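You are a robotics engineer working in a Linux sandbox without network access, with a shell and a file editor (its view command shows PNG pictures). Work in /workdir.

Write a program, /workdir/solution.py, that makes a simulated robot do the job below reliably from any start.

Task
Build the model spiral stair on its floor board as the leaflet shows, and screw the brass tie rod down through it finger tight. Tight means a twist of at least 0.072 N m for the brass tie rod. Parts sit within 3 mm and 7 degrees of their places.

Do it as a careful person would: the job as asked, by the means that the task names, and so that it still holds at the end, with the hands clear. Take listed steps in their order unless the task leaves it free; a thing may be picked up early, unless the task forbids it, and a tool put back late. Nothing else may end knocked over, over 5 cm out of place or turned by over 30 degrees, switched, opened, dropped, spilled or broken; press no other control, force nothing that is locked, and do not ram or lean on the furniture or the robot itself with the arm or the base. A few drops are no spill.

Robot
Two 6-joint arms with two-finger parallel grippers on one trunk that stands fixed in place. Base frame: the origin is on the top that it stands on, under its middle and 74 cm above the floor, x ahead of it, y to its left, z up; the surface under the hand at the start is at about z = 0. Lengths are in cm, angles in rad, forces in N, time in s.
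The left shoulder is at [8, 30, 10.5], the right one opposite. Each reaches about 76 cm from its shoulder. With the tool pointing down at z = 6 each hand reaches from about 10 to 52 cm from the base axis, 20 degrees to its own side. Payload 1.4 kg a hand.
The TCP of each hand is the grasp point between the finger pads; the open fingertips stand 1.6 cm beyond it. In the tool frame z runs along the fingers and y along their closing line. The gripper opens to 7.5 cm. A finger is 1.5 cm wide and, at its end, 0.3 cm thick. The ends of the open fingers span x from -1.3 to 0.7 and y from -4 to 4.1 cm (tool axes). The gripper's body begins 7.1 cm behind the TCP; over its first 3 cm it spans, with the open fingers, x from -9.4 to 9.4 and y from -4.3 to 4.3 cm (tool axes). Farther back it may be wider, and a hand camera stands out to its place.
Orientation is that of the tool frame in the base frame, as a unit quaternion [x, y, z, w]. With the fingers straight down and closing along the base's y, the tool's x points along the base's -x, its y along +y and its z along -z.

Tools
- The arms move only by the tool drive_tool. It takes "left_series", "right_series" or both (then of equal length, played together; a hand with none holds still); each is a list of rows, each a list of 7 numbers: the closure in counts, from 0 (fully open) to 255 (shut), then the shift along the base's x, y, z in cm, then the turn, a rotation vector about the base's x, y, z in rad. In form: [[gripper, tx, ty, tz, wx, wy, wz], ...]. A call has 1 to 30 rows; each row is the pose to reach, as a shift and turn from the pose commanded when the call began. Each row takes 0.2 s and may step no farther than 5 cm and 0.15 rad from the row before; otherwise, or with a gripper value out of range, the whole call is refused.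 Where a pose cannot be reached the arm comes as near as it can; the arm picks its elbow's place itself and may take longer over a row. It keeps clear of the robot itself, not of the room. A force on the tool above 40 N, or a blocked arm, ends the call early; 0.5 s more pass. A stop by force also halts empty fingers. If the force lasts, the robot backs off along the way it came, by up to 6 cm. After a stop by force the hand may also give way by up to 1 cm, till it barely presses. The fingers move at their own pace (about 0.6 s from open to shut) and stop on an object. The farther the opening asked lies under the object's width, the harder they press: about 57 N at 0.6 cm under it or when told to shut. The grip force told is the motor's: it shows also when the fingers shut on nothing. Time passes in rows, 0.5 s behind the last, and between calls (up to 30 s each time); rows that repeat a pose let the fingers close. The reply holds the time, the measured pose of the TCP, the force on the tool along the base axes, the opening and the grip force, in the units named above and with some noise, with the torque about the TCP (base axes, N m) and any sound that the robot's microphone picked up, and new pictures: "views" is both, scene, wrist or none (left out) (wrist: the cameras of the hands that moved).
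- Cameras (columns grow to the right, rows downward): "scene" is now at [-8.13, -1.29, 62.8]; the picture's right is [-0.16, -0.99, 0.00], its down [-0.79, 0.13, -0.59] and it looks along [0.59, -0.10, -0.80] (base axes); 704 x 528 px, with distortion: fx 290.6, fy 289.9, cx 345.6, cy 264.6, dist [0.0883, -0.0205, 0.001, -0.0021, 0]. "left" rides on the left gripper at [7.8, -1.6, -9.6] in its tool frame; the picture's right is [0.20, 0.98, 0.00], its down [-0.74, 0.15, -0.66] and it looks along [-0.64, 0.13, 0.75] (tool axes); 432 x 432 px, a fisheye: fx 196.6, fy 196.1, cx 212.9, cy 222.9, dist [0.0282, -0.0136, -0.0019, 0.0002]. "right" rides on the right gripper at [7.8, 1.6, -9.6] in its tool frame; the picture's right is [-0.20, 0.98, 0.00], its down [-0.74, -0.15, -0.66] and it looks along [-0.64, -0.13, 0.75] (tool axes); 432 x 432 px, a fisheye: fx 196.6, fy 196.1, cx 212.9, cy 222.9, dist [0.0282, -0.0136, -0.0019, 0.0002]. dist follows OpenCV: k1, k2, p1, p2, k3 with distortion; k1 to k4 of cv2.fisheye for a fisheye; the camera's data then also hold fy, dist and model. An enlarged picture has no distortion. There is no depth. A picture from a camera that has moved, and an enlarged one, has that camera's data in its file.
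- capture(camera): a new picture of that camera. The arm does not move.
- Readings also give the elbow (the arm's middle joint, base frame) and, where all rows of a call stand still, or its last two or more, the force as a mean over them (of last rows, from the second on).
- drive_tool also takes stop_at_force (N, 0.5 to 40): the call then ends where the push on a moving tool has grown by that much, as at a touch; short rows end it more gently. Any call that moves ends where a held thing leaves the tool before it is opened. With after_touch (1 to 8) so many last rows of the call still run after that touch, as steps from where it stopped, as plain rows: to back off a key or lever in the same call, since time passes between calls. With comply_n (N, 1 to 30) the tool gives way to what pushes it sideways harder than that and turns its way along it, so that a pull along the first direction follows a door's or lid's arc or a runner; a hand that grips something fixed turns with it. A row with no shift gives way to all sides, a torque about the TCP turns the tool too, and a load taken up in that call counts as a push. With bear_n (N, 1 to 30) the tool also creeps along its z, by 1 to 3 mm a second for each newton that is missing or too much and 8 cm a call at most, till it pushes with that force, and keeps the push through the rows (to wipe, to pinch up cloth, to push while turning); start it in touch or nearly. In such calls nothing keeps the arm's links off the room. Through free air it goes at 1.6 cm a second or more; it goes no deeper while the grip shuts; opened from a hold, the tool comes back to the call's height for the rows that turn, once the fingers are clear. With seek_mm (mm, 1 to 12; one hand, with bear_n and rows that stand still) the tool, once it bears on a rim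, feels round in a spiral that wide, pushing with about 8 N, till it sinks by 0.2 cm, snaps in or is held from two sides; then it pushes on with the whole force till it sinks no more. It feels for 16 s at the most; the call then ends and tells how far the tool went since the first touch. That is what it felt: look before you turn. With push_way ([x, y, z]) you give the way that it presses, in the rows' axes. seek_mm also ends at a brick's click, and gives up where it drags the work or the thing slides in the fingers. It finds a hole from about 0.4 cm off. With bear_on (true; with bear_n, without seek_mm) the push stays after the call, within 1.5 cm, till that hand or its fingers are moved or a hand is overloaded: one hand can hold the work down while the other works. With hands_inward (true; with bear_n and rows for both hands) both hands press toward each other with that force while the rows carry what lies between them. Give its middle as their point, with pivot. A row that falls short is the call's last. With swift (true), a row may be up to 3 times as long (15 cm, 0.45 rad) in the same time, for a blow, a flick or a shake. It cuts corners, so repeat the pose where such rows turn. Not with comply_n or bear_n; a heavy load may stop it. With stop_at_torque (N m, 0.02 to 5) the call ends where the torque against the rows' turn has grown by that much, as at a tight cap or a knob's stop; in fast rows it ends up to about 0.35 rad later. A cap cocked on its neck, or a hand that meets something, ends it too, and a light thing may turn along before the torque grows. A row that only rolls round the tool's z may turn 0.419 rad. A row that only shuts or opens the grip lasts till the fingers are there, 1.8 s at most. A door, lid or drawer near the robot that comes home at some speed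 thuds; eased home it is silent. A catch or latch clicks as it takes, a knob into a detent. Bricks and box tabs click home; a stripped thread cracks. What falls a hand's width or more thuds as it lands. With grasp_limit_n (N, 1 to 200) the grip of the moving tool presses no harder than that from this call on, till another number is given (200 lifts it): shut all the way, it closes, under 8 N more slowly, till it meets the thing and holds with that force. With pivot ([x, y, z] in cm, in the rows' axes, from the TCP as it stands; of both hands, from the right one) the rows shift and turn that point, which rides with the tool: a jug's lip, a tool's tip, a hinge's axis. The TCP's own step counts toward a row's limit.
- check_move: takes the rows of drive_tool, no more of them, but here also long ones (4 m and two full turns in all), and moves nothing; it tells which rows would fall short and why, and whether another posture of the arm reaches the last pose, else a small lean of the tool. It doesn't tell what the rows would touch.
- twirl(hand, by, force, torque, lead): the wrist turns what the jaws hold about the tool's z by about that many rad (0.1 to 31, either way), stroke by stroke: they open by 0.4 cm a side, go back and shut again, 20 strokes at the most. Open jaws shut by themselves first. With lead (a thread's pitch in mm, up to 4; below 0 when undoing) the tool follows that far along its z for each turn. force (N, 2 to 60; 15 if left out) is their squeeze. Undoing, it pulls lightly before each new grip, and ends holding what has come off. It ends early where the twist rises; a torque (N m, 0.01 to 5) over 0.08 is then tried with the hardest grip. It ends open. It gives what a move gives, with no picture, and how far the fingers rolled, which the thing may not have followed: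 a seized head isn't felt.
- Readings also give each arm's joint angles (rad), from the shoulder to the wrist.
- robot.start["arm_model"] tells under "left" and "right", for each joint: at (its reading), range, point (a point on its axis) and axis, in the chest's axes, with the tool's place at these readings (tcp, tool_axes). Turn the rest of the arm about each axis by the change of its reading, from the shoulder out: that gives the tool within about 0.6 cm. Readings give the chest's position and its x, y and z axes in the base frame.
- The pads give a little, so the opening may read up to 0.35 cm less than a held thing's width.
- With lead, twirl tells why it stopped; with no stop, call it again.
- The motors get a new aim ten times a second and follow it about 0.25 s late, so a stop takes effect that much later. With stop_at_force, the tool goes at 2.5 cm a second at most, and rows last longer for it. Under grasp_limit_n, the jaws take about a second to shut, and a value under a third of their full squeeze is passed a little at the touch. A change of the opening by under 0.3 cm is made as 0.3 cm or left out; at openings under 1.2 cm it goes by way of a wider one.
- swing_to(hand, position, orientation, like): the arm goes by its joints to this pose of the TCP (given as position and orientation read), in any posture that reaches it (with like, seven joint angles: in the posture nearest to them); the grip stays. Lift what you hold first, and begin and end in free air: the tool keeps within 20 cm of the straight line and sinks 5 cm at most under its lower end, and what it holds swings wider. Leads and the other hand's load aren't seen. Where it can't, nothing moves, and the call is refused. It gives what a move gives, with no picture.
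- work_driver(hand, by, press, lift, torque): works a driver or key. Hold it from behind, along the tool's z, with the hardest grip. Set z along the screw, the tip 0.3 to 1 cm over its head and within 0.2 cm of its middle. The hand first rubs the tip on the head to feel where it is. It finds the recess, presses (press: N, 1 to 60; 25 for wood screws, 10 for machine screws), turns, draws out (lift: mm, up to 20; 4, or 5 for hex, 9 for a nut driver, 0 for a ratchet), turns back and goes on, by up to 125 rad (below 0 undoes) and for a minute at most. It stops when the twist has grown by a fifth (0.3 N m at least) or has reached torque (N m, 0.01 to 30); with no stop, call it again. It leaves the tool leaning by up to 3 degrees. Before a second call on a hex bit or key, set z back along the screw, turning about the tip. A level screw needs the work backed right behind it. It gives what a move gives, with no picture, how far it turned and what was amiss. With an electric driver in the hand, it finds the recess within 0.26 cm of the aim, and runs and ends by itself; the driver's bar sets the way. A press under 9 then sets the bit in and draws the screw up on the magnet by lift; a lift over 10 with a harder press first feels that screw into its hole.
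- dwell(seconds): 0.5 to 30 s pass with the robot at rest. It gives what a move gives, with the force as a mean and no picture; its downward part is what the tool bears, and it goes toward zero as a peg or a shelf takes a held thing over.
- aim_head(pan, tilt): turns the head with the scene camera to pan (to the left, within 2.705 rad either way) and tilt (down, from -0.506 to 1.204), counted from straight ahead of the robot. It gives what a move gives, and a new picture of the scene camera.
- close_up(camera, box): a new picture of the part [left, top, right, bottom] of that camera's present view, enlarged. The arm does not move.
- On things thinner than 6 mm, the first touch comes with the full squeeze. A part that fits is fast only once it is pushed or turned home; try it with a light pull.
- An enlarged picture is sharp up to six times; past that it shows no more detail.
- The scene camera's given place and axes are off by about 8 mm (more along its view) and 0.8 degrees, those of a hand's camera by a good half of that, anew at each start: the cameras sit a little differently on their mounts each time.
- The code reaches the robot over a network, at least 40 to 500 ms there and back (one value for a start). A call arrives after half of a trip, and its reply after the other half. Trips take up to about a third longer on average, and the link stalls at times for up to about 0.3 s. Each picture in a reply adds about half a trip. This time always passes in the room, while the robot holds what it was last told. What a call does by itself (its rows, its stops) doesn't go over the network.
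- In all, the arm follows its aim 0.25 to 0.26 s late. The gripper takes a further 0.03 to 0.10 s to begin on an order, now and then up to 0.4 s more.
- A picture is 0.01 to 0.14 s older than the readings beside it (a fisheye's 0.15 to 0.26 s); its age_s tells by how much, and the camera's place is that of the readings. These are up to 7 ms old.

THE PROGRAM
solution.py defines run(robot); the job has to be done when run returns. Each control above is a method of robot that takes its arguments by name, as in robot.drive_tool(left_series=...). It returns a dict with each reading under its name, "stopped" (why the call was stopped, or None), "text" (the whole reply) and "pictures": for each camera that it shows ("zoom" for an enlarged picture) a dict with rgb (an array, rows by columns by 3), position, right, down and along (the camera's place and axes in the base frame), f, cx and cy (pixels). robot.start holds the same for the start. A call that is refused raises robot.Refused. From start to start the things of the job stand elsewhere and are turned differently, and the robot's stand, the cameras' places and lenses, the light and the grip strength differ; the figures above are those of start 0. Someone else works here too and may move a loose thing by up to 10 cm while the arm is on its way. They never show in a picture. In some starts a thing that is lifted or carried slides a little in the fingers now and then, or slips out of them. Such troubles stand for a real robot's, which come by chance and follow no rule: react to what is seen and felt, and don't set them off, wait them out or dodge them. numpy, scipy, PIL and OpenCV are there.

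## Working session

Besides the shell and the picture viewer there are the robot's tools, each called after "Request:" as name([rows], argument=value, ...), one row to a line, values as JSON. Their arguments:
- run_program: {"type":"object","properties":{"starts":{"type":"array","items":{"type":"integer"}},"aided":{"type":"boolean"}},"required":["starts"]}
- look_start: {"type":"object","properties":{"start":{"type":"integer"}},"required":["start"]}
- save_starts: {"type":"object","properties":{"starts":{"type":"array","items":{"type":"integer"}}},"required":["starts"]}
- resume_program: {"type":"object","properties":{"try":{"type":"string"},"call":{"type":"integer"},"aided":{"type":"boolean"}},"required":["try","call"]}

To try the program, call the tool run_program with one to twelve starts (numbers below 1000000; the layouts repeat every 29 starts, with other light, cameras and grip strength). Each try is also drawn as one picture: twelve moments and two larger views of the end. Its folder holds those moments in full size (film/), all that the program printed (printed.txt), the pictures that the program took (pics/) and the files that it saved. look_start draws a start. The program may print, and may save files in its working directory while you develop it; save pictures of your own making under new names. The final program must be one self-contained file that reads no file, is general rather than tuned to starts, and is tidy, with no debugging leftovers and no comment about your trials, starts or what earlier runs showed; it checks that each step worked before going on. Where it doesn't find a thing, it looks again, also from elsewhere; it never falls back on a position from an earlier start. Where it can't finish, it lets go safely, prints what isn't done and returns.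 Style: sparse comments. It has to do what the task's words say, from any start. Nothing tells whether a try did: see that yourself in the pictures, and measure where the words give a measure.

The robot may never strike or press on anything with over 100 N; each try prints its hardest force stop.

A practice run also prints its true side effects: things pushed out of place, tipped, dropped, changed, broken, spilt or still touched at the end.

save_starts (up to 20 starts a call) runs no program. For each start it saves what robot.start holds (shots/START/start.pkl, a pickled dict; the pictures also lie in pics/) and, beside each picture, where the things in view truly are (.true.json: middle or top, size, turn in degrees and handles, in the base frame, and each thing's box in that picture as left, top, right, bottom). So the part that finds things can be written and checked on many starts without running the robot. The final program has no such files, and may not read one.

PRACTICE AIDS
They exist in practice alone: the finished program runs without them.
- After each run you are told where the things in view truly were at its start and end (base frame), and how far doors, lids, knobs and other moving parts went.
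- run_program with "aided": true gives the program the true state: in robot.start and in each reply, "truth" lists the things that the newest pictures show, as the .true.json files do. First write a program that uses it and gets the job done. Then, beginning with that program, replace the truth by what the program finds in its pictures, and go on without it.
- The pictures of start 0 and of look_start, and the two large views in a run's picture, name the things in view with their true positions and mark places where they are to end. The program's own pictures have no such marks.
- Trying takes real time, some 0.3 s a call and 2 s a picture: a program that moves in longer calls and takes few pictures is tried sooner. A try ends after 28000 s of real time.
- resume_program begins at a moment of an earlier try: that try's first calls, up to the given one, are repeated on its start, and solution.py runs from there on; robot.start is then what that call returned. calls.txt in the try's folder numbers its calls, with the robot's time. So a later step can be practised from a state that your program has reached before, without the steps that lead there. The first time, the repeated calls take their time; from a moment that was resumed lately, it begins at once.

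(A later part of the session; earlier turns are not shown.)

```bash
cd /workdir; cat src/f_4rod.py src/f_5screw.py src/f_6job.py
```

```text
# ---------------------------------------------------------------- the tie rod

YAWS = np.radians(np.arange(-180, 180, 10))
KNOB_BOX = block([-1.2, 1.2], [-1.2, 1.2], [ROD_SHAFT - 1.2, ROD_SHAFT + 2.4])
MOUTH_BOX = block([-1, 1], [-1, 1], [TOP, TOP + 1.5])
OVER = TOP + 1.6


def knob_grasp(yaw, tilt):
    """The tool's pose in the rod's frame with the knob between the finger pads."""
    R = tool_axes(yaw, tilt)
    return pose(R, (ROD_SHAFT + 0.8) * UP - R @ [-0.25, 0, 0.8])


class Threader(Stacker):
    def round_column(self, arm):
        """The room, but for the rod and the column that it goes into."""
        world = self.world
        room = world.room(arm, world.things(world.rod), alone=True)
        room.balls = room.balls[np.linalg.norm(room.balls[:, :2] - world.board.T[:2, 3], axis=1) > 1.5]
        return room

    def threading(self, arm, grasps):
        """The effort of lowering the rod through the column with the best of these grasps, and its first and last yaw."""
        world, room = self.world, self.round_column(arm)
        axis = world.board.T[:3, 3]
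        cost = np.array([effort(arm, room, [pose(None, axis + h * UP)], grasps) for h in np.linspace(OVER, ROD_REST, 9)])
        sightline = axis - world.whole.eye
        in_the_way = np.clip(0.9 - np.abs(wrap(YAWS - math.atan2(sightline[1], sightline[0]))), 0, 1)
        plans = []
        for i, j in itertools.product(np.flatnonzero(np.isfinite(cost[0])), np.flatnonzero(np.isfinite(cost[-1]))):
            way = cost[np.arange(9), np.round(np.interp(np.arange(9), [1, 6], [i, j])).astype(int)]
            plans.append((way.max() + way.mean() + 15 * in_the_way[i] + 0.1 * abs(i - j), tuple(YAWS[[i, j]])))
        return min(plans, default=(np.inf, None))

    def plan_rod(self):
        """The arm and the grasp with which to take the rod."""
        world, plans = self.world, []
        foot = pose(None, world.rod.T[:3, 3])
        for arm, tilt in itertools.product(self.arms, (0.9, 1.0, 1.1, 1.2)):
            grasps = np.array([knob_grasp(yaw, tilt) for yaw in YAWS])
            room = world.room(arm, world.things(world.rod), alone=True)
            take = np.maximum(effort(arm, room, [raised(foot, h) for h in (0, 3, 7)], grasps),
                              effort(arm, room, [foot], grasps @ pose(None, -5 * UP)))
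            plans.append((take.min() + self.threading(arm, grasps)[0] + 10 * tilt, arm, grasps[take.argmin()]))
        cost, arm, grasp = min(plans, key=lambda p: p[0])
        DBG.say('rod plan', cost, arm.side, 'tilt', math.acos(-grasp[2, 2]), 'yaw', np.degrees(math.atan2(grasp[1, 2], grasp[0, 2])))  #D
        if np.isinf(cost):
            raise Halted('the tie rod is out of reach')
        return arm, grasp

    def rod_views(self, arm, L):
        return [arm.look(), arm.look(apply(L, KNOB_BOX))]

    def take_rod(self):
        """Draws the rod out of its stand, unless that has been moved."""
        world = self.world
        if world.rod is None:
            raise Halted('the tie rod is not to be seen')
        arm, grasp = self.plan_rod()
        self.acquaint(arm)
        self.move(arm, pose(None, world.rod.T[:3, 3]) @ grasp @ pose(None, -5 * UP))
        view, tool, centre = arm.look(), arm.tool, world.stand.T[:2, 3]
        found = detect([RACK], view.moved(tool), [(arm.body()[0], tool)], centre - 12, centre + 12, 3)
        if not found:
            raise Halted('the tie rod is gone')
        rack = inv(tool) @ found[0].T
        rack = fit(RACK.solids, rack, [view], [arm.body()], 0.5)[0]
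        moved = found[0].distance(world.stand) > 2.5
        world.stand.T = upright(tool @ rack) if moved else pose(rz(heading(tool @ rack)), world.stand.T[:3, 3])
        world.rod.T = pose(None, world.stand.T[:3, 3] + ROD_FOOT * UP)
        DBG.say('rack', between(tool @ rack, world.stand.T) * U, found[0].quality)  #D
        DBG.draw('rack', [view], [(RACK.solids, rack)], [arm.body()])  #D
        arm.anchor(rack, world.stand.T)
        if moved:
            return
        L = inv(arm.tool) @ world.rod.T
        others = [arm.body(), (STAND.solids, rack)]
        views = self.rod_views(arm, L)
        L, share, _ = fit_rod(L, views, others, 0.6)
        DBG.say('rod', between(arm.tool @ L, world.rod.T) * U, share)  #D
        DBG.draw('rod', views, [(ROD.solids, L)], others)  #D
        rod = arm.tool @ L
        rod[:3, :3] = onto(UP, rod[:3, 2])
        arm.line(rod @ grasp, 1.2)
        arm.settle(rod @ grasp, near=(0.07, 0.07, 0.08), angle=0.02)
        L = inv(arm.tool) @ rod
        arm.grip(0, 20)
        DBG.say('gripped rod', arm.gap, arm.read('gripper_force'))  #D
        if not 1.1 < arm.gap < 1.9:
            raise Halted('the grasp missed the knob')
        world.held, world.rod = Hold(arm, world.rod, L), None
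        arm.line(raised(arm.tool, 7), 0.8)

    def rod_in_hand(self):
        """The held rod's pose in the tool's frame, with its heading that of the hand."""
        hold = self.world.held
        arm = hold.arm
        views = self.rod_views(arm, hold.L) + [arm.look(apply(hold.L, block([-1, 1], [-1, 1], [-1, 1.5])))]
        L, share, _ = fit_rod(hold.L, views, [arm.body()], 0.6)
        DBG.say('rod held', between(hold.L, L) * U, share, arm.gap)  #D
        DBG.draw('rodheld', views, [(ROD.solids, L)], [arm.body()])  #D
        DBG.keep('rodheld', views, L=L, gap=arm.gap)  #D
        if share < 0.55 or arm.gap < 1.1:
            raise Halted('the tie rod is not in the fingers as it should be')
        hold.L = L @ pose(rz(math.atan2(L[2, 1], L[2, 0])))
        return hold.L

    def mouth(self, B, views, others):
        """The top of the loose column, with the board's axes, near the board's pose B."""
        stair, n = self.world.stair_model(), len(LANDING.solids)
        rest = stair[:-n] + stair[2 - n:], B
        top = fit(LANDING.solids[:2], B @ self.world.stack[-1], views, others + [rest], 0.15, sigma=[0.05] * 3 + [1e-4] * 3)[0]
        return pose(B[:3, :3], apply(top, RISE * UP))

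    def sight_rod(self, arm, L, reach=0.5, correct=True):
        """The held rod and the column's mouth, both in the tool's frame."""
        world = self.world
        stair, B = world.stair_model(), inv(arm.tool) @ world.board.T
        views = self.rod_views(arm, L)
        B = fit(stair, B, views[:1], [arm.body(), (ROD.solids, L)], reach)[0]
        views.append(arm.look(apply(B, MOUTH_BOX), 1.0))
        L, held, _ = fit_rod(L, views, [arm.body(), (stair, B)], 0.3)
        others = [arm.body(), (ROD.solids, L)]
        B, share, _ = fit(stair, B, views, others, 0.25)
        M = self.mouth(B, views, others)
        DBG.say('sight rod', show(inv(M) @ L), 'mouth', (inv(B) @ M)[:3, 3], 'knob', apply(L, [0, 0, ROD_SHAFT + 0.55]), held, share, 'innov', between(arm.tool @ M, raised(world.board.T, TOP)) * U, 'F', arm.read('contact_force'))  #D
        DBG.draw('sightrod', views, [(ROD.solids, L), (stair, B)], [arm.body()])  #D
        DBG.keep('sightrod', views, L=L, B=B, M=M, gap=arm.gap)  #D
        if min(held, share) < 0.5 or arm.gap < 1.1:
            raise Halted('the tie rod or the column is not to be seen')
        if correct:
            arm.anchor(B, world.board.T)
        return L, M

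    def watch(self, guess, reach=0.5):
        """The scene camera's picture of the column's top and the landing's pose in it; None if it isn't seen."""
        world = self.world
        view, hiding = world.scene(apply(guess, HUB_BOX)), world.arm_bodies()
        below = inv(world.stack[-1])
        model = LANDING.solids + [s for T in world.stack[-3:-1] for s in placed(TREAD.solids, below @ T)]
        T = fit(model, guess, [view], hiding, reach, sigma=(1, 1, 0.01, 0.05, 0.05, 0.05))[0]
        T, share, agree = fit(model, T, [view], hiding, 0.15, sigma=(1, 1, 0.01, 0.05, 0.05, 0.05))
        DBG.say('   watch', show(T), share, agree)  #D
        DBG.draw('watch', [view], [(model, T)], hiding)  #D
        return (view, T) if share > 0.6 and agree > 150 else None

    def second_sight(self, arm, L, M, top):
        """The held rod, turned about its knob to where both cameras agree that the tip is; None if they don't."""
        rod, seen = inv(M) @ L, self.watch(top)
        if seen is None:
            return None
        view, top = seen
        B, hiding = top @ inv(self.world.stack[-1]), self.world.arm_bodies()[:-1]
        N = self.mouth(B, [view], hiding + [(ROD.solids, raised(B, TOP) @ rod)])
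        tip, eye = rod[:3, 3], apply(inv(N), view.eye)
        others, fits = hiding + [(self.world.stair_model(), B)], []
        for aside in np.outer([0, -0.3, 0.3, -0.6, 0.6], unit(np.cross(UP, eye))):
            fits.append(fit_rod(N @ pose(None, aside) @ rod, [view], others, 0.5, sigma=(1, 1, 1, 0.02, 0.02, 0.02)))
            if fits[-1][1] > 0.85:
                break
        far, share, _ = max(fits, key=lambda f: f[2])
        other = (inv(N) @ far)[:3, 3]
        ray, across = unit(other - eye), unit(np.cross(UP, apply(inv(M), arm.camera.eye)))
        hidden = np.isfinite(cast(hiding, view.eye, unit(N[:3, 3] - view.eye)[None])[0][0])
        DBG.say('   second sight', other, share, hidden, len(fits))  #D
        DBG.draw('far', [view], [(ROD.solids, far)], hiding)  #D
        DBG.keep('far', [view], T=far, N=N, guess=N @ rod)  #D
        if share < 0.6 or hidden or np.linalg.norm(np.cross(ray, other - tip)) > 1.0:
            return None
        hand = np.outer(across, across) / 0.05 ** 2 + np.diag(1 / np.square([0.5, 0.5, 0.12]))
        scene = (np.eye(3) - np.outer(ray, ray)) / 0.04 ** 2
        tip = np.linalg.solve(hand + scene, hand @ tip + scene @ other)
        return M @ pose(onto(rod[:3, 2], apply(rod, ROD_SHAFT * UP) - tip) @ rod[:3, :3], tip)

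    def enter(self, yaw, top):
        """Pecks at the column's mouth till the tip is in it."""
        hold = self.world.held
        arm = hold.arm
        for attempt in range(8):
            aside = self.rng.normal(size=3) * [1, 1, 0] * 0.04 * max(attempt - 1, 0)
            for _ in range(7):
                near, M = self.sight_rod(arm, hold.L)
                both = self.second_sight(arm, near, M, top)
                hold.L = L = near if both is None else both
                mouth, drift = (arm.tool @ M)[:3, 3] + aside, arm.dip(L)[1][:3]
                tip = (arm.tool @ L)[:3, 3] - mouth
                miss = np.linalg.norm(tip + tip[2] * drift)
                DBG.say('   tip', tip, 'miss', miss)  #D
                if miss < 0.1 and tip[2] < 0.7:
                    break
                if tip[2] < 0.15:
                    arm.lower(L, tip[2] - 0.5)
                goal = pose(rz(yaw), mouth - (0.4 if miss < 0.4 else 0.9) * drift)
                arm.settle(goal, L, (0.05, 0.05, 0.13), (0.03, 0.03, 0.2), 4)
            else:
                continue
            for _ in range(3):
                left = (arm.tool @ L)[2, 3] - mouth[2] + 0.6
                if left > 0.15:
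                    arm.lower(L, min(left, 0.5))
            now, M = self.sight_rod(arm, L, correct=False)
            depth = -(inv(M) @ now)[2, 3]
            if depth > 0.3:
                return
            arm.lower(L, -0.5 - max(depth, 0))
        raise Halted('the tie rod will not go into the column')

    def thread(self, yaws, rest):
        """Lowers the rod through the loose column, steering so that its top stays where it stood."""
        world, top, steer, stalls = self.world, rest, np.zeros(6), 0
        hold, arm = world.held, world.held.arm
        mouth, to_mouth = raised(pose(None, world.board.T[:3, 3]), TOP), pose(None, RISE * UP)
        aim = (arm.tool @ hold.L)[2, 3]
        for _ in range(25):
            L, along = hold.L, pose(None, (TOP - aim) * UP)
            goal = nudge(mouth, steer) @ pose(rz(np.interp(aim, [ROD_REST + 4.2, TOP - 0.6], yaws[::-1])))
            arm.line(goal @ inv(L @ along), 0.6)
            arm.settle(goal, L @ along, (0.13, 0.13, 0.5), (0.02, 0.02, 0.2), 3)
            views = self.rod_views(arm, L)
            now, share, _ = fit_rod(L, views, [arm.body(), (world.stair_model(), inv(arm.tool) @ world.board.T)], 0.3)
            slip = apply(inv(L) @ now, ROD_SHAFT * UP) - ROD_SHAFT * UP
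            if share > 0.5 and abs(slip[2]) > 0.15:
                hold.L = L @ pose(None, slip[2] * UP)
            height = (arm.tool @ hold.L)[2, 3]
            seen, lean = self.watch(top, 0.8), np.zeros(6)
            if seen:
                top = seen[1]
                lean = between(rest @ to_mouth, top @ to_mouth) * [1, 1, 0, 1, 1, 0]
            DBG.say('thread', aim, height, 'lean', lean * U, 'steer', steer * U, 'slip', slip, share, 'F', arm.read('contact_force'))  #D
            steer -= lean * ([0.7] * 3 + [0.5 * (height < TOP - 3)] * 3)
            stalls += height > aim + 0.8
            if stalls > 3 or arm.gap < 1.1:
                break
            if np.linalg.norm(lean[:2]) < 0.35:
                if height < ROD_REST + 0.6:
                    arm.lower(hold.L, max(height - ROD_REST, 0.05))
                    return
                aim = max(ROD_REST + 0.2, min(aim, height) - (1.5 if height > TOP - 2 else 2.5))
        raise Halted('the tie rod sticks in the column')

    def insert_rod(self):
        world = self.world
        arm, L = world.held.arm, self.rod_in_hand()
        cost, yaws = self.threading(arm, np.array([pose(rz(yaw)) @ inv(L) for yaw in YAWS]))
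        DBG.say('threading', cost, yaws and np.degrees(yaws))  #D
        if np.isinf(cost):
            raise Halted('the column is out of reach')
        top = world.board.T @ world.stack[-1]
        arm.lean, arm.offset = arm.at_stair
        self.move(arm, pose(rz(yaws[0]), world.board.T[:3, 3] + (OVER + 0.5) * UP) @ inv(L))
        world.held.L = self.sight_rod(arm, self.rod_in_hand(), 1.5)[0]
        seen = self.watch(top, 0.8)
        if seen is None:
            raise Halted('the column is not where it was')
        save_state(self, 'over')  #D
        self.enter(yaws[0], seen[1])
        try:
            self.thread(yaws, seen[1])
        finally:
            arm.grip(OPEN)
            world.held, world.rod = None, Thing(ROD, pose(None, world.board.T[:3, 3] + ROD_REST * UP))
            self.link.call('dwell', seconds=1.5)
        arm.line(arm.tool @ pose(None, -4 * UP), 0.8)
# ---------------------------------------------------------------- screwing the rod down

PITCH, TIGHT = 0.07, 0.13


def turning_grasp(yaw, tilt):
    """As knob_grasp, but with the fingertips above the knob's underside, clear of the column."""
    R = tool_axes(yaw, tilt)
    return pose(R, polar(-0.2, yaw, ROD_SHAFT + 0.37) - R @ [0.4, 0, 1.6])


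class Crank:
    """One hand's way round the knob, with the arm's errors as polynomials of the yaw."""

    def __init__(self, arm, world, tilt, yaw):
        self.arm, self.world, self.tilt, self.yaw = arm, world, tilt, yaw
        self.errors = None

    def grasp(self, yaw):
        return self.world.rod.T @ turning_grasp(yaw, self.tilt)

    def correct(self, yaw):
        if self.errors is not None:
            error = np.polyval(self.errors, yaw)
            self.arm.offset, self.arm.lean = error[:3], rot(error[3:])

    def swing(self, goal, press=0.0, **options):
        arm, qs = self.arm, []
        for yaw in np.linspace(self.yaw, goal, 2 + int(abs(goal - self.yaw) / 0.09))[1:]:
            self.correct(yaw)
            qs.append(arm.solve(raised(self.grasp(yaw), -press)))
        if not arm.chain.spare(np.array(qs)).min() > -0.02:
            raise Halted('the knob is out of reach')
        try:
            arm.follow(qs, **options)
        finally:
            self.yaw = heading(arm.tool @ inv(turning_grasp(0, self.tilt)))
            self.correct(self.yaw)

    def stroke(self, goal, press):
        """Turns the gripped knob; tells whether the twist ended that."""
        try:
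            self.swing(goal, press, stop_at_torque=TIGHT)
        except Halted as stop:
            if 'torque' in str(stop):
                return True
            if 'left the tool' not in str(stop):
                raise
        return False


class Screwer(Threader):
    def plan_turn(self):
        """Arm, tilt and the widest run of yaws, clockwise, through which the hand can turn the knob."""
        plans = []
        stages = [pose(None, self.world.board.T[:3, 3] + (TOP - ROD_SHAFT + h) * UP) for h in (0, 1.0)]
        for arm, tilt in itertools.product(self.arms, (0.3, 0.4, 0.45, 0.5, 0.6, 0.7)):
            cost = effort(arm, self.round_column(arm), stages, np.array([turning_grasp(yaw, tilt) for yaw in YAWS]))
            for i, j in itertools.combinations(range(len(YAWS)), 2):
                if j - i > 2:
                    plans.append((cost[i:j + 1].max() + 6 * tilt - min(j - i, 10), arm, tilt, YAWS[[j, i]]))
        cost, *plan = min(plans, key=lambda p: p[0])
        DBG.say('turn plan', cost, plan[0].side, plan[1], np.degrees(plan[2]))  #D
        if np.isinf(cost):
            raise Halted('the knob is out of reach')
        return plan

    def sight_knob(self, arm, reach=0.5):
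        """Corrects the arm by the knob; gives the gap between the knob and the column."""
        world, planned = self.world, self.world.board.T
        stair, rod = world.stair_model(), inv(world.board.T) @ world.rod.T
        views = [arm.look()]
        B = self.fit_stair(arm, views, [arm.body(), (ROD.solids, inv(arm.tool) @ world.rod.T)], reach)[0]
        if world.board.T is not planned:
            raise Halted('the board has been moved')
        views.append(arm.look(apply(B @ rod, KNOB_BOX), 1.3))
        B, share, _ = fit(stair, B, views, [arm.body(), (ROD.solids, B @ rod)], 0.25)
        local, others = [v.moved(inv(B)) for v in views], [(arm.body()[0], inv(B)), (stair, np.eye(4))]
        rod, own, _ = fit_rod(rod, local, others, reach * 0.6, sigma=(0.002, 0.002, 1, 1e-4, 1e-4, 1e-4))
        knob = apply(rod, ROD_SHAFT * UP)
        DBG.say('sight knob', knob - TOP * UP, 'in hand', apply(B @ rod, [0, 0, ROD_SHAFT + 0.55]), share, own, 'innov', between(arm.tool @ raised(B, 0) @ pose(None, TOP * UP), raised(world.board.T, TOP)) * U)  #D
        DBG.draw('knob', views, [(ROD.solids, B @ rod), (stair, B)], [arm.body()])  #D
        DBG.keep('knob', views, L=B @ rod, B=B, gap=arm.gap)  #D
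        if share < 0.45 or own < 0.4:
            raise Halted('the knob is not to be seen')
        arm.anchor(B @ pose(None, knob * [1, 1, 0]), world.board.T)
        return knob[2] - TOP

    def screw(self):
        """Turns the knob in strokes till it lies on the column and twice running stops the hand by its twist."""
        world = self.world
        arm, tilt, (first, last) = self.plan_turn()
        crank = Crank(arm, world, tilt, (first + last) / 2)

        def believe(gap):
            world.rod.T = pose(None, world.board.T[:3, 3] + (TOP - ROD_SHAFT + max(gap, 0)) * UP)
            return gap

        self.acquaint(arm)
        arm.lean, arm.offset = arm.at_stair
        self.move(arm, crank.grasp(crank.yaw) @ pose(None, -4 * UP))
        believe(self.sight_knob(arm, 1.5))
        arm.line(crank.grasp(crank.yaw), 1.2)
        self.sight_knob(arm)
        yaws, errors, gaps = np.linspace(first, last, 4), [], []
        for yaw in yaws:
            crank.swing(yaw)
            gaps.append(self.sight_knob(arm))
            errors.append(np.r_[arm.offset, rotvec(arm.lean)])
        crank.errors = np.polyfit(yaws, errors, 2)
        start = gap = believe(gaps[0])
        save_state(self, 'crank')  #D
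        stops, turned, look = 0, 0.0, False
        while turned < 16 * 2 * np.pi:
            crank.swing(first)
            look = look or gap < 0.2 or self.rng.random() < 0.3
            if look:
                offset = arm.offset
                gap = believe(0.5 * gap + 0.5 * self.sight_knob(arm))
                crank.errors[-1, :3] += 0.6 * (arm.offset - offset)
                crank.correct(first)
            arm.settle(crank.grasp(first), near=(0.15, 0.15, 0.11), angle=0.035, rounds=3)
            arm.grip(0, 20 if gap > 0.2 else 40)
            press = min(0.1 + 0.01 * turned, 0.3) if gap > start - 0.12 and gap > 0.3 else 0
            stopped = 1.25 < arm.gap < 1.65 and crank.stroke(last, press)
            angle = first - crank.yaw
            DBG.say('STROKE', round(np.degrees(angle)), 'gap', gap, 'grip', arm.gap, arm.read('gripper_force'), 'stopped', stopped, 'M', arm.read('wrist_torque'), DBG.true('brass tie rod'), DBG.true('stair landing')[-1:], DBG.true('stair floor board'))  #D
            arm.grip(2.5, 20)
            stops = stops + 1 if stopped and (angle < 0.7 or not stops) else 0
            if stops >= 2 and gap < 0.17:
                arm.line(arm.tool @ pose(None, -4 * UP), 1.2)
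                return
            if stops > 4:
                raise Halted('the tie rod binds before it is down')
            gap = believe(gap - PITCH * angle / (2 * np.pi))
            turned, look = turned + max(angle, 1.0), angle < first - last - 0.2
        raise Halted('the tie rod does not come tight')
# ---------------------------------------------------------------- the whole job

class Builder(Screwer):
    SETBACKS = 12

    def __init__(self, robot):
        super().__init__(robot)
        self.troubles = (Halted, robot.Refused)
        self.tight = False

    def advance(self):
        world, hold = self.world, self.world.held
        if hold is None:
            if len(world.stack) <= TREADS:
                self.step()
            elif not world.threaded:
                self.take_rod()
            else:
                self.screw()
                self.tight = True
        elif hold.kind is ROD:
            self.insert_rod()
        elif hold.kind is kind_at(len(world.stack)) and hold.failures < 2:
            if hold.failures:
                self.in_hand()
            self.place()
        else:
            self.set_down(hold.thing.T)

    def recover(self):
        """Opens empty fingers and draws both hands clear."""
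        world = self.world
        if world.held:
            world.held.failures += 1
            if world.held.arm.gap < 1.1:
                world.held = None
        for arm in self.arms:
            if world.load(arm) is None and abs(arm.gap - OPEN) > 0.3:
                arm.grip(OPEN)
            self.back_off(arm)

    def work(self):
        self.wake()
        for setback in range(self.SETBACKS):
            try:
                if setback:
                    self.recover()
                self.survey()
                for _ in range(80):
                    self.advance()
                    DBG.check(self)  #D
                    if self.tight:
                        return None
                trouble = 'it goes on for too long'
            except self.troubles as error:
                trouble = str(error)
                DBG.say('SETBACK', trouble, DBG.where())  #D
                DBG.setback(self, trouble)  #D
        return trouble

    def withdraw(self):
        for action in [self.recover] + [functools.partial(self.park, arm) for arm in self.arms]:
            with contextlib.suppress(*self.troubles):
                action()


def run(robot):
    builder = Builder(robot)
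    trouble = builder.work()
    builder.withdraw()
    if trouble:
        world = builder.world
        print(f'Not done ({trouble}): {len(world.stack)} of {TREADS + 1} parts are stacked, and the tie rod is',
              'not tight.' if world.threaded else 'not in the column.')
```

```bash
cd /workdir; cat src/z_dbg.py src/x_full.py
```

```text
import pickle, time, os
np.set_printoptions(precision=2, suppress=True, linewidth=220)
class Dbg:
    def __init__(self):
        self.log = []; self.n = 0; self.k = 0; self.t = 0; self.level = 2; self.data = []; self.truth = None; self.quiet = False; self.out = None; self.setbacks = []; self.patience = 99
    def call(self, name, args, reply):
        self.n += 1; self.t = reply.get('t', self.t)
        if reply.get('truth'): self.truth = reply['truth']
        self.log.append((name, args, {k: v for k, v in reply.items() if k not in ('pictures', 'truth')}))
        if reply.get('stopped'): self.say('STOPPED', reply['stopped'])
        txt = reply.get('text', '')
        for line in txt.split('\n'):
            if any(w in line.lower() for w in ('sound', 'heard', 'thud', 'click', 'crack', 'short', 'slip', 'slid')) and name != 'check_move': self.say('TEXT', line[:200])
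    def say(self, *a, level=1):
        if level <= self.level:
            if self.out is None: self.out = open('log.txt', 'w', buffering=1)
            print(f'[{self.n} {self.t:.0f}s]', *[round(float(x), 3) if isinstance(x, (float, np.floating)) else x for x in a], file=self.out)
    def draw(self, tag, views, bodies, hidden=()):
        if self.quiet: return
        ims = []
        for view in views:
            k = 1.5 if view.w < 500 else 1
            im = cv2.resize(np.clip(np.ascontiguousarray(view.rgb[:, :, ::-1]) * 1.15, 0, 255).astype(np.uint8), None, fx=k, fy=k, interpolation=cv2.INTER_CUBIC)
            for i, (S, T) in enumerate(bodies):
                c = contour(S, T, view, [b for j, b in enumerate(bodies) if j != i] + list(hidden), 5.0)
                if not c: continue
                uv = view.project(apply(T, c['local']))
                off, st = find_edges(view, uv, c['normal'], c['step'], 3)
                for u, o, s in zip(uv, off, st):
                    cv2.circle(im, tuple(np.round(((u + 0.5) * k - 0.5) * 16).astype(int)), 16, (0, 255, 0) if abs(o) < 1.3 and s > 7 else (255, 0, 255), -1, cv2.LINE_AA, 4)
            ims.append(im)
        H = max(i.shape[0] for i in ims)
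        cv2.imwrite(f'd{self.n:04d}_{tag}.jpg', np.hstack([np.pad(i, ((0, H - i.shape[0]), (0, 0), (0, 0))) for i in ims]), [cv2.IMWRITE_JPEG_QUALITY, 88])
    def keep(self, tag, views, **info):
        vs = []
        for v in views:
            v = copy.copy(v); v.rgb = cv2.imencode('.png', np.clip(v.rgb, 0, 255).round().astype(np.uint8))[1]; vs.append(v.__dict__)
        self.data.append((tag, self.n, vs, info))
    def true(self, name):
        return [v for t in self.truth or [] if t['name'] == name for v in (*np.round(t.get('centre'), 2).tolist(), t.get('yaw'))]
    def where(self):
        import traceback, sys
        return ' < '.join(f'{f.name}:{f.lineno}' for f in traceback.extract_tb(sys.exc_info()[2])[::-1])
    def check(self, b):
        if not b.world.held: save_state(b, f'{self.n:04d}')
    def setback(self, b, trouble):
        self.setbacks.append(trouble[:50]); save_state(b, f'{self.n:04d}')
        if len(self.setbacks) >= self.patience: raise KeyboardInterrupt
    def save(self):
        pickle.dump((self.log, self.data), open('data.pkl', 'wb'))
DBG = Dbg()
def show(T): return np.r_[T[:3, 3], np.degrees([heading(T), math.atan2(T[0, 2], T[2, 2]), math.atan2(T[1, 2], T[2, 2])])]
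U = np.array([10, 10, 10, 57.3, 57.3, 57.3])
class Resumed:
    def __init__(self, robot, start):
        self.r = robot
        first = pickle.load(open(f'/workdir/shots/{start}/start.pkl', 'rb'))
        self.start = {**first, **robot.start, 'pictures': first['pictures']}
    def __getattr__(self, name): return getattr(self.r, name)
def save_state(b, tag):
    w = b.world
    th = lambda t: t and (t.kind.name, t.T)
    arms = [{k: ({**v.__dict__, 'rgb': None} if k == 'camera' and v else v) for k, v in a.__dict__.items() if k not in ('link', 'chain')} for a in b.arms]
    pickle.dump(dict(arms=arms, things={k: th(getattr(w, k)) for k in ('board', 'rod', 'stand', 'leaflet')}, parts=[th(p) for p in w.parts], held=w.held and (w.held.arm.side, th(w.held.thing), w.held.L), whole=w.whole and {**w.whole.__dict__, 'rgb': None}, rest={k: getattr(w, k) for k in ('stack', 'back', 'unseen', 'scene_fix')}), open(f'state_{tag}.pkl', 'wb'))
    DBG.say('STATE', tag, level=2)
def load_state(b, path):
    d = pickle.load(open(path, 'rb')); w = b.world
    kinds = {k.name: k for k in (TREAD, LANDING, BOARD, ROD, STAND, LEAFLET)}
    for a, s in zip(b.arms, d['arms']):
        a.__dict__.update(s); v = View.__new__(View); v.__dict__.update(s['camera']); a.camera = v
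    for k, t in d['things'].items(): setattr(w, k, t and Thing(kinds[t[0]], t[1]))
    w.parts = [Thing(kinds[t[0]], t[1]) for t in d['parts']]
    w.__dict__.update(d['rest'])
    if d.get('held'):
        side, t, L = d['held']; w.held = Hold(b.arms[side == 'right'], Thing(kinds[t[0]], t[1]), L)
    if d.get('whole'):
        w.whole = View.__new__(View); w.whole.__dict__.update(d['whole'])
def guarded(robot, action, b=None):
    t0 = time.time()
    b = b or Builder(robot)
    try:
        action(b)
    except BaseException as e:
        import traceback
        DBG.say(traceback.format_exc()); print('ERR', repr(e))
    finally:
        DBG.save()
        print('real', round(time.time() - t0), 'cpu', round(time.process_time()), 'stack', len(b.world.stack), 'tight', b.tight, DBG.setbacks)
def run(robot):
    DBG.patience = 4
    def action(b):
        print(b.work()); b.withdraw()
    guarded(robot, action)
```

Request:
run_program(starts=[1,2,4,5], aided=true)

```text
start 1: the program ran to its end; ended at 1159 s after 749 calls; force stops 0; side effects: none; picture: runs/020_start1/film.png
truly, at the start (base frame, cm): stair floor board middle [34.3, 4.5, 3.2], turned -96.0 degrees; stair tread middle [15.9, 17.3, 3.3], turned -27.0 degrees; stair tread middle [44.2, 33.5, 3.3], turned 93.0 degrees; stair tread middle [20.5, 27.8, 3.3], turned -159.0 degrees; stair tread middle [42.5, 22.4, 3.3], turned -67.0 degrees; stair tread middle [18.5, 3.6, 3.3], turned -156.0 degrees; stair tread middle [32.8, 25.0, 3.3], turned 71.0 degrees; stair tread middle [15.8, -9.5, 3.3], turned -126.0 degrees; stair tread middle [22.4, 46.3, 3.3], turned 158.0 degrees; stair landing middle [40.4, -12.4, 3.4], turned -91.0 degrees; brass tie rod middle [25.4,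 39.1, 9.6], turned 90.0 degrees; red doll t-shirt middle [35.8, -37.8, 2.0], its own corners (two of the hem, then the upper outer ends) [[31.4, -35.7, 0.1], [34.6, -36.1, 0.2], [29.6, -34.8, 0.3], [38.9, -43.2, 0.1]], the middle of its top edge [36.6, -30.9, 0.2], 28% lying open; leaflet middle [62.4, 14.0, 13.3], turned -90.0 degrees; fire log pack middle [35.0, 55.0, 0.9], turned -82.0 degrees; brick panel pack middle [24.5, 55.0, 0.8], turned -10.0 degrees; brown card box right lid wing middle [32.5, 65.9, 0.2], turned to 0.0 degrees (shut 90.0, open 0.0)
truly, at the end (base frame, cm): stair floor board middle [34.4, 4.4, 3.2], turned -95.0 degrees; stair tread middle [32.3, 5.9, 6.5], turned 145.0 degrees; stair tread middle [34.2, 1.8, 12.5], turned -95.0 degrees; stair tread middle [36.8, 5.4, 18.5], turned 23.0 degrees; stair tread middle [32.0, 3.2, 9.5], turned -154.0 degrees; stair tread middle [36.5, 2.8, 15.5], turned -36.0 degrees; stair tread middle [31.8, 4.6, 8.0], turned 176.0 degrees; stair tread middle [35.5, 2.0, 14.0], turned -65.0 degrees; stair tread middle [32.9, 2.2, 11.0], turned -125.0 degrees; stair tread middle [37.0, 4.1, 17.0], turned -7.0 degrees; stair landing middle [34.4, 7.6, 20.0], turned 53.0 degrees; brass tie rod middle [34.4, 4.4, 11.3], turned 48.0 degrees; brick panel pack middle [24.5, 55.0, 0.8], turned -10.0 degrees; brown card box right back ear middle [23.8, 64.8, 0.2], turned to 0.0 degrees (shut 90.0, open 0.0); fire log pack middle [35.0, 55.0, 0.9], turned -82.0 degrees; brown card box right side middle [14.8, 64.8, 0.2], turned to -0.0 degrees (shut 90.0, open 0.0)
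truly, parts that move: brown card box right lid wing turns from 90 (shut) to 0 (open) degrees: 0 at the start, 0 to 0 on the way, 0 at the end; brown card box right back ear turns from 90 (shut) to 0 (open) degrees: 0 at the start, 0 to 0 on the way, 0 at the end; brown card box right side turns from 90 (shut) to 0 (open) degrees: -0 at the start, -0 to -0 on the way, -0 at the end; brown card box right front ear turns from 90 (shut) to 0 (open) degrees: -0 at the start, -0 to -0 on the way, -0 at the end
ERR KeyboardInterrupt()
real 1872 cpu 84 stack 10 tight False ['row 1 steps farther than a row can; nothing moved', 'the landing does not sit', 'the knob is not to be seen', 'the tie rod is not to be seen']

start 2: the program ran to its end; ended at 1274 s after 671 calls; force stops 0; side effects: none; picture: runs/020_start2/film.png
truly, at the start (base frame, cm): stair floor board middle [32.5, -8.0, 3.2], turned -90.0 degrees; stair tread middle [13.0, 12.2, 3.3], turned -64.0 degrees; stair tread middle [9.5, -13.0, 3.3], turned 67.0 degrees; stair tread middle [34.0, 26.0, 3.3], turned -7.0 degrees; stair tread middle [31.0, -23.2, 3.3], turned -49.0 degrees; stair tread middle [26.3, 9.4, 3.3], turned 59.0 degrees; stair tread middle [17.5, -11.5, 3.3], turned 105.0 degrees; stair tread middle [26.2, 26.3, 3.3], turned -90.0 degrees; stair tread middle [46.8, 2.4, 3.3], turned -89.0 degrees; stair tread middle [46.7, -8.3, 3.3], turned -62.0 degrees; stair landing middle [40.6, 13.5, 3.4], turned 7.0 degrees; brass tie rod middle [25.4, 19.1, 9.6], turned 90.0 degrees; fire log pack middle [35.0, 35.0, 0.9], turned -82.0 degrees; brick panel pack middle [24.5, 35.0, 0.8], turned -10.0 degrees; brown card box right lid wing middle [32.5, 45.9, 0.2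], turned to 0.0 degrees (shut 90.0, open 0.0); brown card box right back ear middle [23.8, 44.8, 0.2], turned to 0.0 degrees (shut 90.0, open 0.0)
truly, at the end (base frame, cm): stair floor board middle [32.5, -8.0, 3.2], turned -90.0 degrees; stair tread middle [30.2, -6.7, 6.5], turned 150.0 degrees; stair tread middle [35.0, -8.1, 17.0], turned -1.0 degrees; stair tread middle [34.7, -9.4, 15.5], turned -31.0 degrees; stair tread middle [30.2, -9.3, 9.5], turned -150.0 degrees; stair tread middle [34.7, -6.8, 18.5], turned 28.0 degrees; stair tread middle [29.8, -8.0, 8.0], turned -180.0 degrees; stair tread middle [31.1, -10.2, 11.0], turned -120.0 degrees; stair tread middle [32.4, -10.6, 12.5], turned -90.0 degrees; stair tread middle [33.7, -10.3, 14.0], turned -61.0 degrees; stair landing middle [32.2, -4.8, 20.0], turned 58.0 degrees; brass tie rod middle [32.5, -8.0, 11.3], turned 75.0 degrees; brown card box back wall middle [23.8, 55.0, 0.2], turned to -0.0 degrees (shut 90.0, open 0.0); brown card box middle [14.8, 55.0, 0.2], turned -90.0 degrees; brown card box right back ear middle [23.8, 44.8, 0.2], turned to 0.0 degrees (shut 90.0, open 0.0); brown card box lid middle [32.3, 55.0, 0.2], turned to -0.0 degrees (shut 90.0, open 0.0)
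truly, parts that move: brown card box right lid wing turns from 90 (shut) to 0 (open) degrees: 0 at the start, 0 to 0 on the way, 0 at the end; brown card box right back ear turns from 90 (shut) to 0 (open) degrees: 0 at the start, 0 to 0 on the way, 0 at the end; brown card box back wall turns from 90 (shut) to 0 (open) degrees: -0 at the start, -0 to -0 on the way, -0 at the end; brown card box lid turns from 90 (shut) to 0 (open) degrees: -0 at the start, -0 to -0 on the way, -0 at the end
None
real 1913 cpu 65 stack 10 tight True ['out of reach']

start 4: the program ran to its end; ended at 1125 s after 706 calls; force stops 0; side effects: none; picture: runs/020_start4/film.png
truly, at the start (base frame, cm): stair floor board middle [32.5, 12.0, 3.2], turned -90.0 degrees; stair tread middle [45.2, 28.3, 3.3], turned -20.0 degrees; stair tread middle [16.8, -2.8, 3.3], turned -174.0 degrees; stair tread middle [5.1, 11.6, 3.3], turned -174.0 degrees; stair tread middle [32.1, -3.9, 3.3], turned 130.0 degrees; stair tread middle [14.7, 13.9, 3.3], turned -13.0 degrees; stair tread middle [39.5, -16.5, 3.3], turned -121.0 degrees; stair tread middle [47.6, 5.9, 3.3], turned 119.0 degrees; stair tread middle [19.1, 5.4, 3.3], turned -102.0 degrees; stair tread middle [30.5, 30.1, 3.3], turned -20.0 degrees; stair landing middle [50.0, -5.6, 3.4], turned -96.0 degrees; brass tie rod middle [25.4, 39.1, 9.6], turned 90.0 degrees; red doll t-shirt middle [35.8, -37.8, 2.0], its own corners (two of the hem, then the upper outer ends) [[31.4, -35.7, 0.1], [34.6, -36.1, 0.2], [29.6, -34.8, 0.3], [38.9, -43.2, 0.1]], the middle of its top edge [36.6, -30.9, 0.2], 28% lying open; leaflet middle [62.4, 14.0, 13.3], turned -90.0 degrees; fire log pack middle [35.0,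 55.0, 0.9], turned -82.0 degrees; brick panel pack middle [24.5, 55.0, 0.8], turned -10.0 degrees
truly, at the end (base frame, cm): stair floor board middle [32.5, 12.0, 3.2], turned -90.0 degrees; stair tread middle [34.7, 13.2, 18.5], turned 28.0 degrees; stair tread middle [33.7, 9.7, 14.0], turned -61.0 degrees; stair tread middle [32.4, 9.4, 12.5], turned -91.0 degrees; stair tread middle [30.2, 13.3, 6.5], turned 150.0 degrees; stair tread middle [35.0, 11.9, 17.0], turned -2.0 degrees; stair tread middle [30.2, 10.7, 9.5], turned -150.0 degrees; stair tread middle [29.9, 12.0, 8.0], turned -180.0 degrees; stair tread middle [34.6, 10.7, 15.5], turned -32.0 degrees; stair tread middle [31.1, 9.8, 11.0], turned -120.0 degrees; stair landing middle [32.2, 15.2, 20.0], turned 58.0 degrees; brass tie rod middle [32.5, 12.0, 11.3], turned 35.0 degrees; brick panel pack middle [24.5, 55.0, 0.8], turned -10.0 degrees; fire log pack middle [35.0, 55.0, 0.9], turned -82.0 degrees; brown card box right back ear middle [23.8, 64.8, 0.2], turned to 0.0 degrees (shut 90.0, open 0.0); brown card box right side middle [14.8, 64.8, 0.2], turned to -0.0 degrees (shut 90.0, open 0.0)
truly, parts that move: brown card box right back ear turns from 90 (shut) to 0 (open) degrees: 0 at the start, 0 to 0 on the way, 0 at the end; brown card box right side turns from 90 (shut) to 0 (open) degrees: -0 at the start, -0 to -0 on the way, -0 at the end; brown card box right lid wing turns from 90 (shut) to 0 (open) degrees: 0 at the start, 0 to 0 on the way, 0 at the end
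None
real 1886 cpu 76 stack 10 tight True ['stopped in row 5 (left hand): the held thing left ']

start 5: the program ran to its end; ended at 304 s after 226 calls; force stops 0; side effects: none; picture: runs/020_start5/film.png
truly, at the start (base frame, cm): stair floor board middle [27.6, -9.7, 3.2], turned -85.0 degrees; stair tread middle [44.0, -14.8, 3.3], turned 50.0 degrees; stair tread middle [23.2, -32.1, 3.3], turned -150.0 degrees; stair tread middle [17.1, 11.6, 3.3], turned 106.0 degrees; stair tread middle [23.5, -24.5, 3.3], turned -161.0 degrees; stair tread middle [25.2, 9.0, 3.3], turned -154.0 degrees; stair tread middle [43.4, 3.4, 3.3], turned 80.0 degrees; stair tread middle [37.1, 6.6, 3.3], turned 80.0 degrees; stair tread middle [35.0, -33.2, 3.3], turned 149.0 degrees; stair tread middle [8.5, 13.2, 3.3], turned -165.0 degrees; stair landing middle [49.7, -30.2, 3.4], turned -93.0 degrees; brass tie rod middle [25.4, 19.1, 9.6], turned 90.0 degrees; fire log pack middle [35.0, 35.0, 0.9], turned -82.0 degrees; brick panel pack middle [24.5, 35.0, 0.8], turned -10.0 degrees; brown card box right lid wing middle [32.5, 45.9, 0.2], turned to 0.0 degrees (shut 90.0, open 0.0); brown card box right back ear middle [23.8, 44.8, 0.2], turned to 0.0 degrees (shut 90.0, open 0.0)
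truly, at the end (base frame, cm): stair floor board middle [27.6, -9.7, 3.2], turned -85.0 degrees; stair tread middle [44.0, -14.8, 3.3], turned 50.0 degrees; stair tread middle [23.2, -32.1, 3.3], turned -150.0 degrees; stair tread middle [17.1, 11.6, 3.3], turned 106.0 degrees; stair tread middle [22.7, -24.9, 3.3], turned -153.0 degrees; stair tread middle [25.3, -8.6, 6.5], turned 155.0 degrees; stair tread middle [43.4, 3.4, 3.3], turned 80.0 degrees; stair tread middle [25.0, -9.9, 8.0], turned -175.0 degrees; stair tread middle [25.5, -11.2, 9.5], turned -145.0 degrees; stair tread middle [8.5, 13.2, 3.3], turned -165.0 degrees; stair landing middle [49.7, -30.2, 3.4], turned -93.0 degrees; brass tie rod middle [25.4, 19.1, 9.6], turned 90.0 degrees; brown card box back wall middle [23.8, 55.0, 0.2], turned to -0.0 degrees (shut 90.0, open 0.0); brown card box right back ear middle [23.8, 44.8, 0.2], turned to 0.0 degrees (shut 90.0, open 0.0); brown card box middle [14.8, 55.0, 0.2], turned -90.0 degrees; brown card box lid middle [32.3, 55.0, 0.2], turned to -0.0 degrees (shut 90.0, open 0.0)
truly, parts that move: brown card box right lid wing turns from 90 (shut) to 0 (open) degrees: 0 at the start, 0 to 0 on the way, 0 at the end; brown card box right back ear turns from 90 (shut) to 0 (open) degrees: 0 at the start, 0 to 0 on the way, 0 at the end; brown card box back wall turns from 90 (shut) to 0 (open) degrees: -0 at the start, -0 to -0 on the way, -0 at the end; brown card box lid turns from 90 (shut) to 0 (open) degrees: -0 at the start, -0 to -0 on the way, -0 at the end
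ERR KeyboardInterrupt()
real 291 cpu 39 stack 3 tight False ['a tread is gone', 'a tread is gone', 'the tread or its seat is not to be seen', 'stopped in row 5 (right hand): the held thing left']
```

```bash
cd /workdir; tail -30 /tmp/w/mon.txt | cut -c1-150; for s in 1 2 4 5; do echo == $s; grep -E "SETBACK|SEATED|TEXT|STOPPED" runs/020_start$s/log.txt | cut -c1-260; done
```

```text
 0.2     0 [kdamond.0]
Mem:            3984         806        3146          13         261        3178
12:02:45
%CPU   RSS COMMAND
 0.2     0 [kdamond.0]
Mem:            3984         804        3150          13         259        3180
12:04:45
%CPU   RSS COMMAND
 0.2     0 [kdamond.0]
 0.2 18492 /process_api --firecracker-init --addr 0.0.0.0:2024 --max-ws-buffer-size 32768 --block-local-connec
Mem:            3984         514        3320          13         379        3470
12:06:45
%CPU   RSS COMMAND
 0.2     0 [kdamond.0]
 0.2 13976 /process_api --firecracker-init --addr 0.0.0.0:2024 --max-ws-buffer-size 32768 --block-local-connec
 0.0     0 [kworker/1:0-mm_percpu_wq]
 0.0     0 [kworker/0:0-mm_percpu_wq]
Mem:            3984         320        3460          13         433        3664
== 1
[75 84s] SEATED 0 -0.022
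[103 117s] SEATED 1 -0.116
[134 155s] SEATED 2 0.322
[175 210s] SEATED 3 0.347
[186 231s] TEXT left hand out of reach, approached as far as the arm can: row 1 (row 1: the arm would meet the robot's body; short by 0.4 cm and 0.035 rad)
[204 250s] SEATED 4 -0.186
[233 291s] SETBACK row 1 steps farther than a row can; nothing moved _answer:54 < call:68 < call:672 < send:748 < follow:781 < pulse:838 < settle:824 < poise:1619 < place:1654 < advance:2123 < work:2147
[268 330s] SEATED 5 0.502
[301 369s] SEATED 6 0.229
[361 442s] SEATED 7 0.129
[400 489s] SEATED 8 0.305
[454 578s] SETBACK the landing does not sit place:1671 < advance:2123 < work:2147
[739 1148s] SETBACK the knob is not to be seen sight_knob:2045 < screw:2079 < advance:2116 < work:2147
[748 1156s] SETBACK the tie rod is not to be seen take_rod:1755 < advance:2114 < work:2147
== 2
[57 87s] SEATED 0 0.144
[113 172s] SEATED 1 -0.018
[142 219s] SEATED 2 -0.08
[195 307s] SEATED 3 -0.498
[230 357s] SEATED 4 -0.337
[260 408s] SEATED 5 -0.284
[304 481s] SEATED 6 0.034
[315 509s] TEXT right hand out of reach, approached as far as the arm can: row 1 (row 1: the arm would meet the robot's body; short by 0.4 cm and 0.017 rad)
[317 511s] TEXT right hand out of reach, approached as far as the arm can: row 1 (row 1: the arm would meet the robot's body; short by 0.6 cm and 0.035 rad)
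[319 513s] TEXT right hand out of reach, approached as far as the arm can: row 1 (row 1: the arm would meet the robot's body; short by 0.6 cm and 0.035 rad)
[344 546s] SEATED 7 0.212
[373 589s] SEATED 8 0.007
[405 645s] SEATED 9 -0.363
[405 645s] SETBACK out of reach line:802 < place:1674 < advance:2123 < work:2147
[658 1249s] STOPPED stopped in row 8 (right hand): the torque grew by the amount asked; the commanded pose is now the measured one
[665 1260s] STOPPED stopped in row 3 (right hand): the torque grew by the amount asked; the commanded pose is now the measured one
== 4
[57 63s] SEATED 0 0.026
[88 102s] SEATED 1 -0.209
[141 172s] SEATED 2 -0.134
[177 223s] SEATED 3 -0.165
[210 269s] SEATED 4 -0.085
[247 317s] SEATED 5 -0.396
[260 338s] STOPPED stopped in row 5 (left hand): the held thing left the tool; the commanded pose is now the measured one
[261 339s] SETBACK stopped in row 5 (left hand): the held thing left the tool; the commanded pose is now the measured one send:755 < follow:781 < line:803 < pick:1546 < step:1694 < advance:2112 < work:2147
[318 406s] SEATED 6 -0.138
[367 463s] SEATED 7 0.303
[408 511s] SEATED 8 -0.237
[465 605s] SEATED 9 0.381
[694 1106s] STOPPED stopped in row 7 (left hand): the torque grew by the amount asked; the commanded pose is now the measured one
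[701 1114s] STOPPED stopped in row 3 (left hand): the torque grew by the amount asked; the commanded pose is now the measured one
== 5
[83 94s] SEATED 0 0.112
[112 133s] SEATED 1 0.297
[123 169s] SETBACK a tread is gone pick:1515 < step:1694 < advance:2112 < work:2147
[142 198s] SETBACK a tread is gone pick:1515 < step:1694 < advance:2112 < work:2147
[175 248s] SETBACK the tread or its seat is not to be seen sight:1606 < place:1645 < advance:2123 < work:2147
[213 284s] SEATED 2 0.019
[225 303s] STOPPED stopped in row 5 (right hand): the held thing left the tool; the commanded pose is now the measured one
[226 304s] SETBACK stopped in row 5 (right hand): the held thing left the tool; the commanded pose is now the measured one send:755 < follow:781 < line:803 < pick:1546 < step:1694 < advance:2112 < work:2147
```

```bash
cd /workdir; grep -v -E "settle|pulse|detect|STATE|lower |route|   top |innovation|near |in hand|gripped|plan \[" runs/020_start1/log.txt | awk -F'[[ ]' '$2>=655' | cut -c1-250 | tail -42
```

```text
[658 948s] STROKE 100 gap 0.313 grip 1.46 17.2 stopped False M [-0.04 -0.01  0.01] [34.4, 4.4, 11.5, -42.0] [55.0] [34.4, 4.4, 3.2, -96.0]
[665 966s] STROKE 100 gap 0.244 grip 1.46 15.8 stopped False M [0.07 0.01 0.04] [34.4, 4.4, 11.5, -139.0] [55.0] [34.4, 4.4, 3.2, -96.0]
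[672 983s] STROKE 100 gap 0.2 grip 1.51 17.3 stopped False M [ 0.05 -0.26  0.02] [34.4, 4.4, 11.5, 121.0] [55.0] [34.4, 4.4, 3.2, -96.0]
[680 1003s] STROKE 100 gap 0.17 grip 1.45 34.4 stopped False M [-0.07 -0.02 -0.02] [34.4, 4.4, 11.5, 19.0] [55.0] [34.4, 4.4, 3.2, -96.0]
[687 1022s] STROKE 100 gap 0.148 grip 1.45 35.0 stopped False M [-0.08 -0.03  0.02] [34.4, 4.4, 11.4, -77.0] [55.0] [34.4, 4.4, 3.2, -96.0]
[696 1044s] STROKE 100 gap 0.129 grip 1.46 35.1 stopped False M [ 0.03 -0.03  0.02] [34.4, 4.4, 11.4, -176.0] [55.0] [34.4, 4.4, 3.2, -96.0]
[705 1064s] STROKE 100 gap 0.108 grip 1.45 35.3 stopped False M [0.03 0.1  0.04] [34.4, 4.4, 11.4, 84.0] [55.0] [34.4, 4.4, 3.2, -95.0]
[712 1084s] STROKE 100 gap 0.09 grip 1.45 34.8 stopped False M [ 0.01 -0.13 -0.01] [34.4, 4.4, 11.4, -15.0] [55.0] [34.4, 4.4, 3.2, -96.0]
[720 1102s] STROKE 100 gap 0.066 grip 1.45 37.8 stopped False M [0.01 0.07 0.03] [34.4, 4.4, 11.4, -113.0] [55.0] [34.4, 4.4, 3.2, -96.0]
[727 1121s] STROKE 100 gap 0.046 grip 1.46 33.9 stopped False M [-0.03  0.03 -0.01] [34.4, 4.4, 11.3, 146.0] [55.0] [34.4, 4.4, 3.2, -95.0]
[735 1142s] STROKE 100 gap 0.026 grip 1.45 32.6 stopped False M [0.06 0.06 0.04] [34.4, 4.4, 11.3, 48.0] [53.0] [34.4, 4.4, 3.2, -95.0]
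[739 1148s] SETBACK the knob is not to be seen sight_knob:2045 < screw:2079 < advance:2116 < work:2147
[743 1156s] floor board [34.7   2.48  0.16 -6.02  0.28  0.59] 1.394
[744 1156s] stack level 9 [ 0.7   1.79 -0.   -0.4  -0.01 -1.49] 0.842 502
[745 1156s] rod in column [34.7   2.48  2.38 -6.02 -0.    0.  ] 0.227 10
[748 1156s] parts []
[748 1156s] SETBACK the tie rod is not to be seen take_rod:1755 < advance:2114 < work:2147
[748 1156s] Traceback (most recent call last):
<run_path>.Halted: the tie rod is not to be seen
During handling of the above exception, another exception occurred:
```

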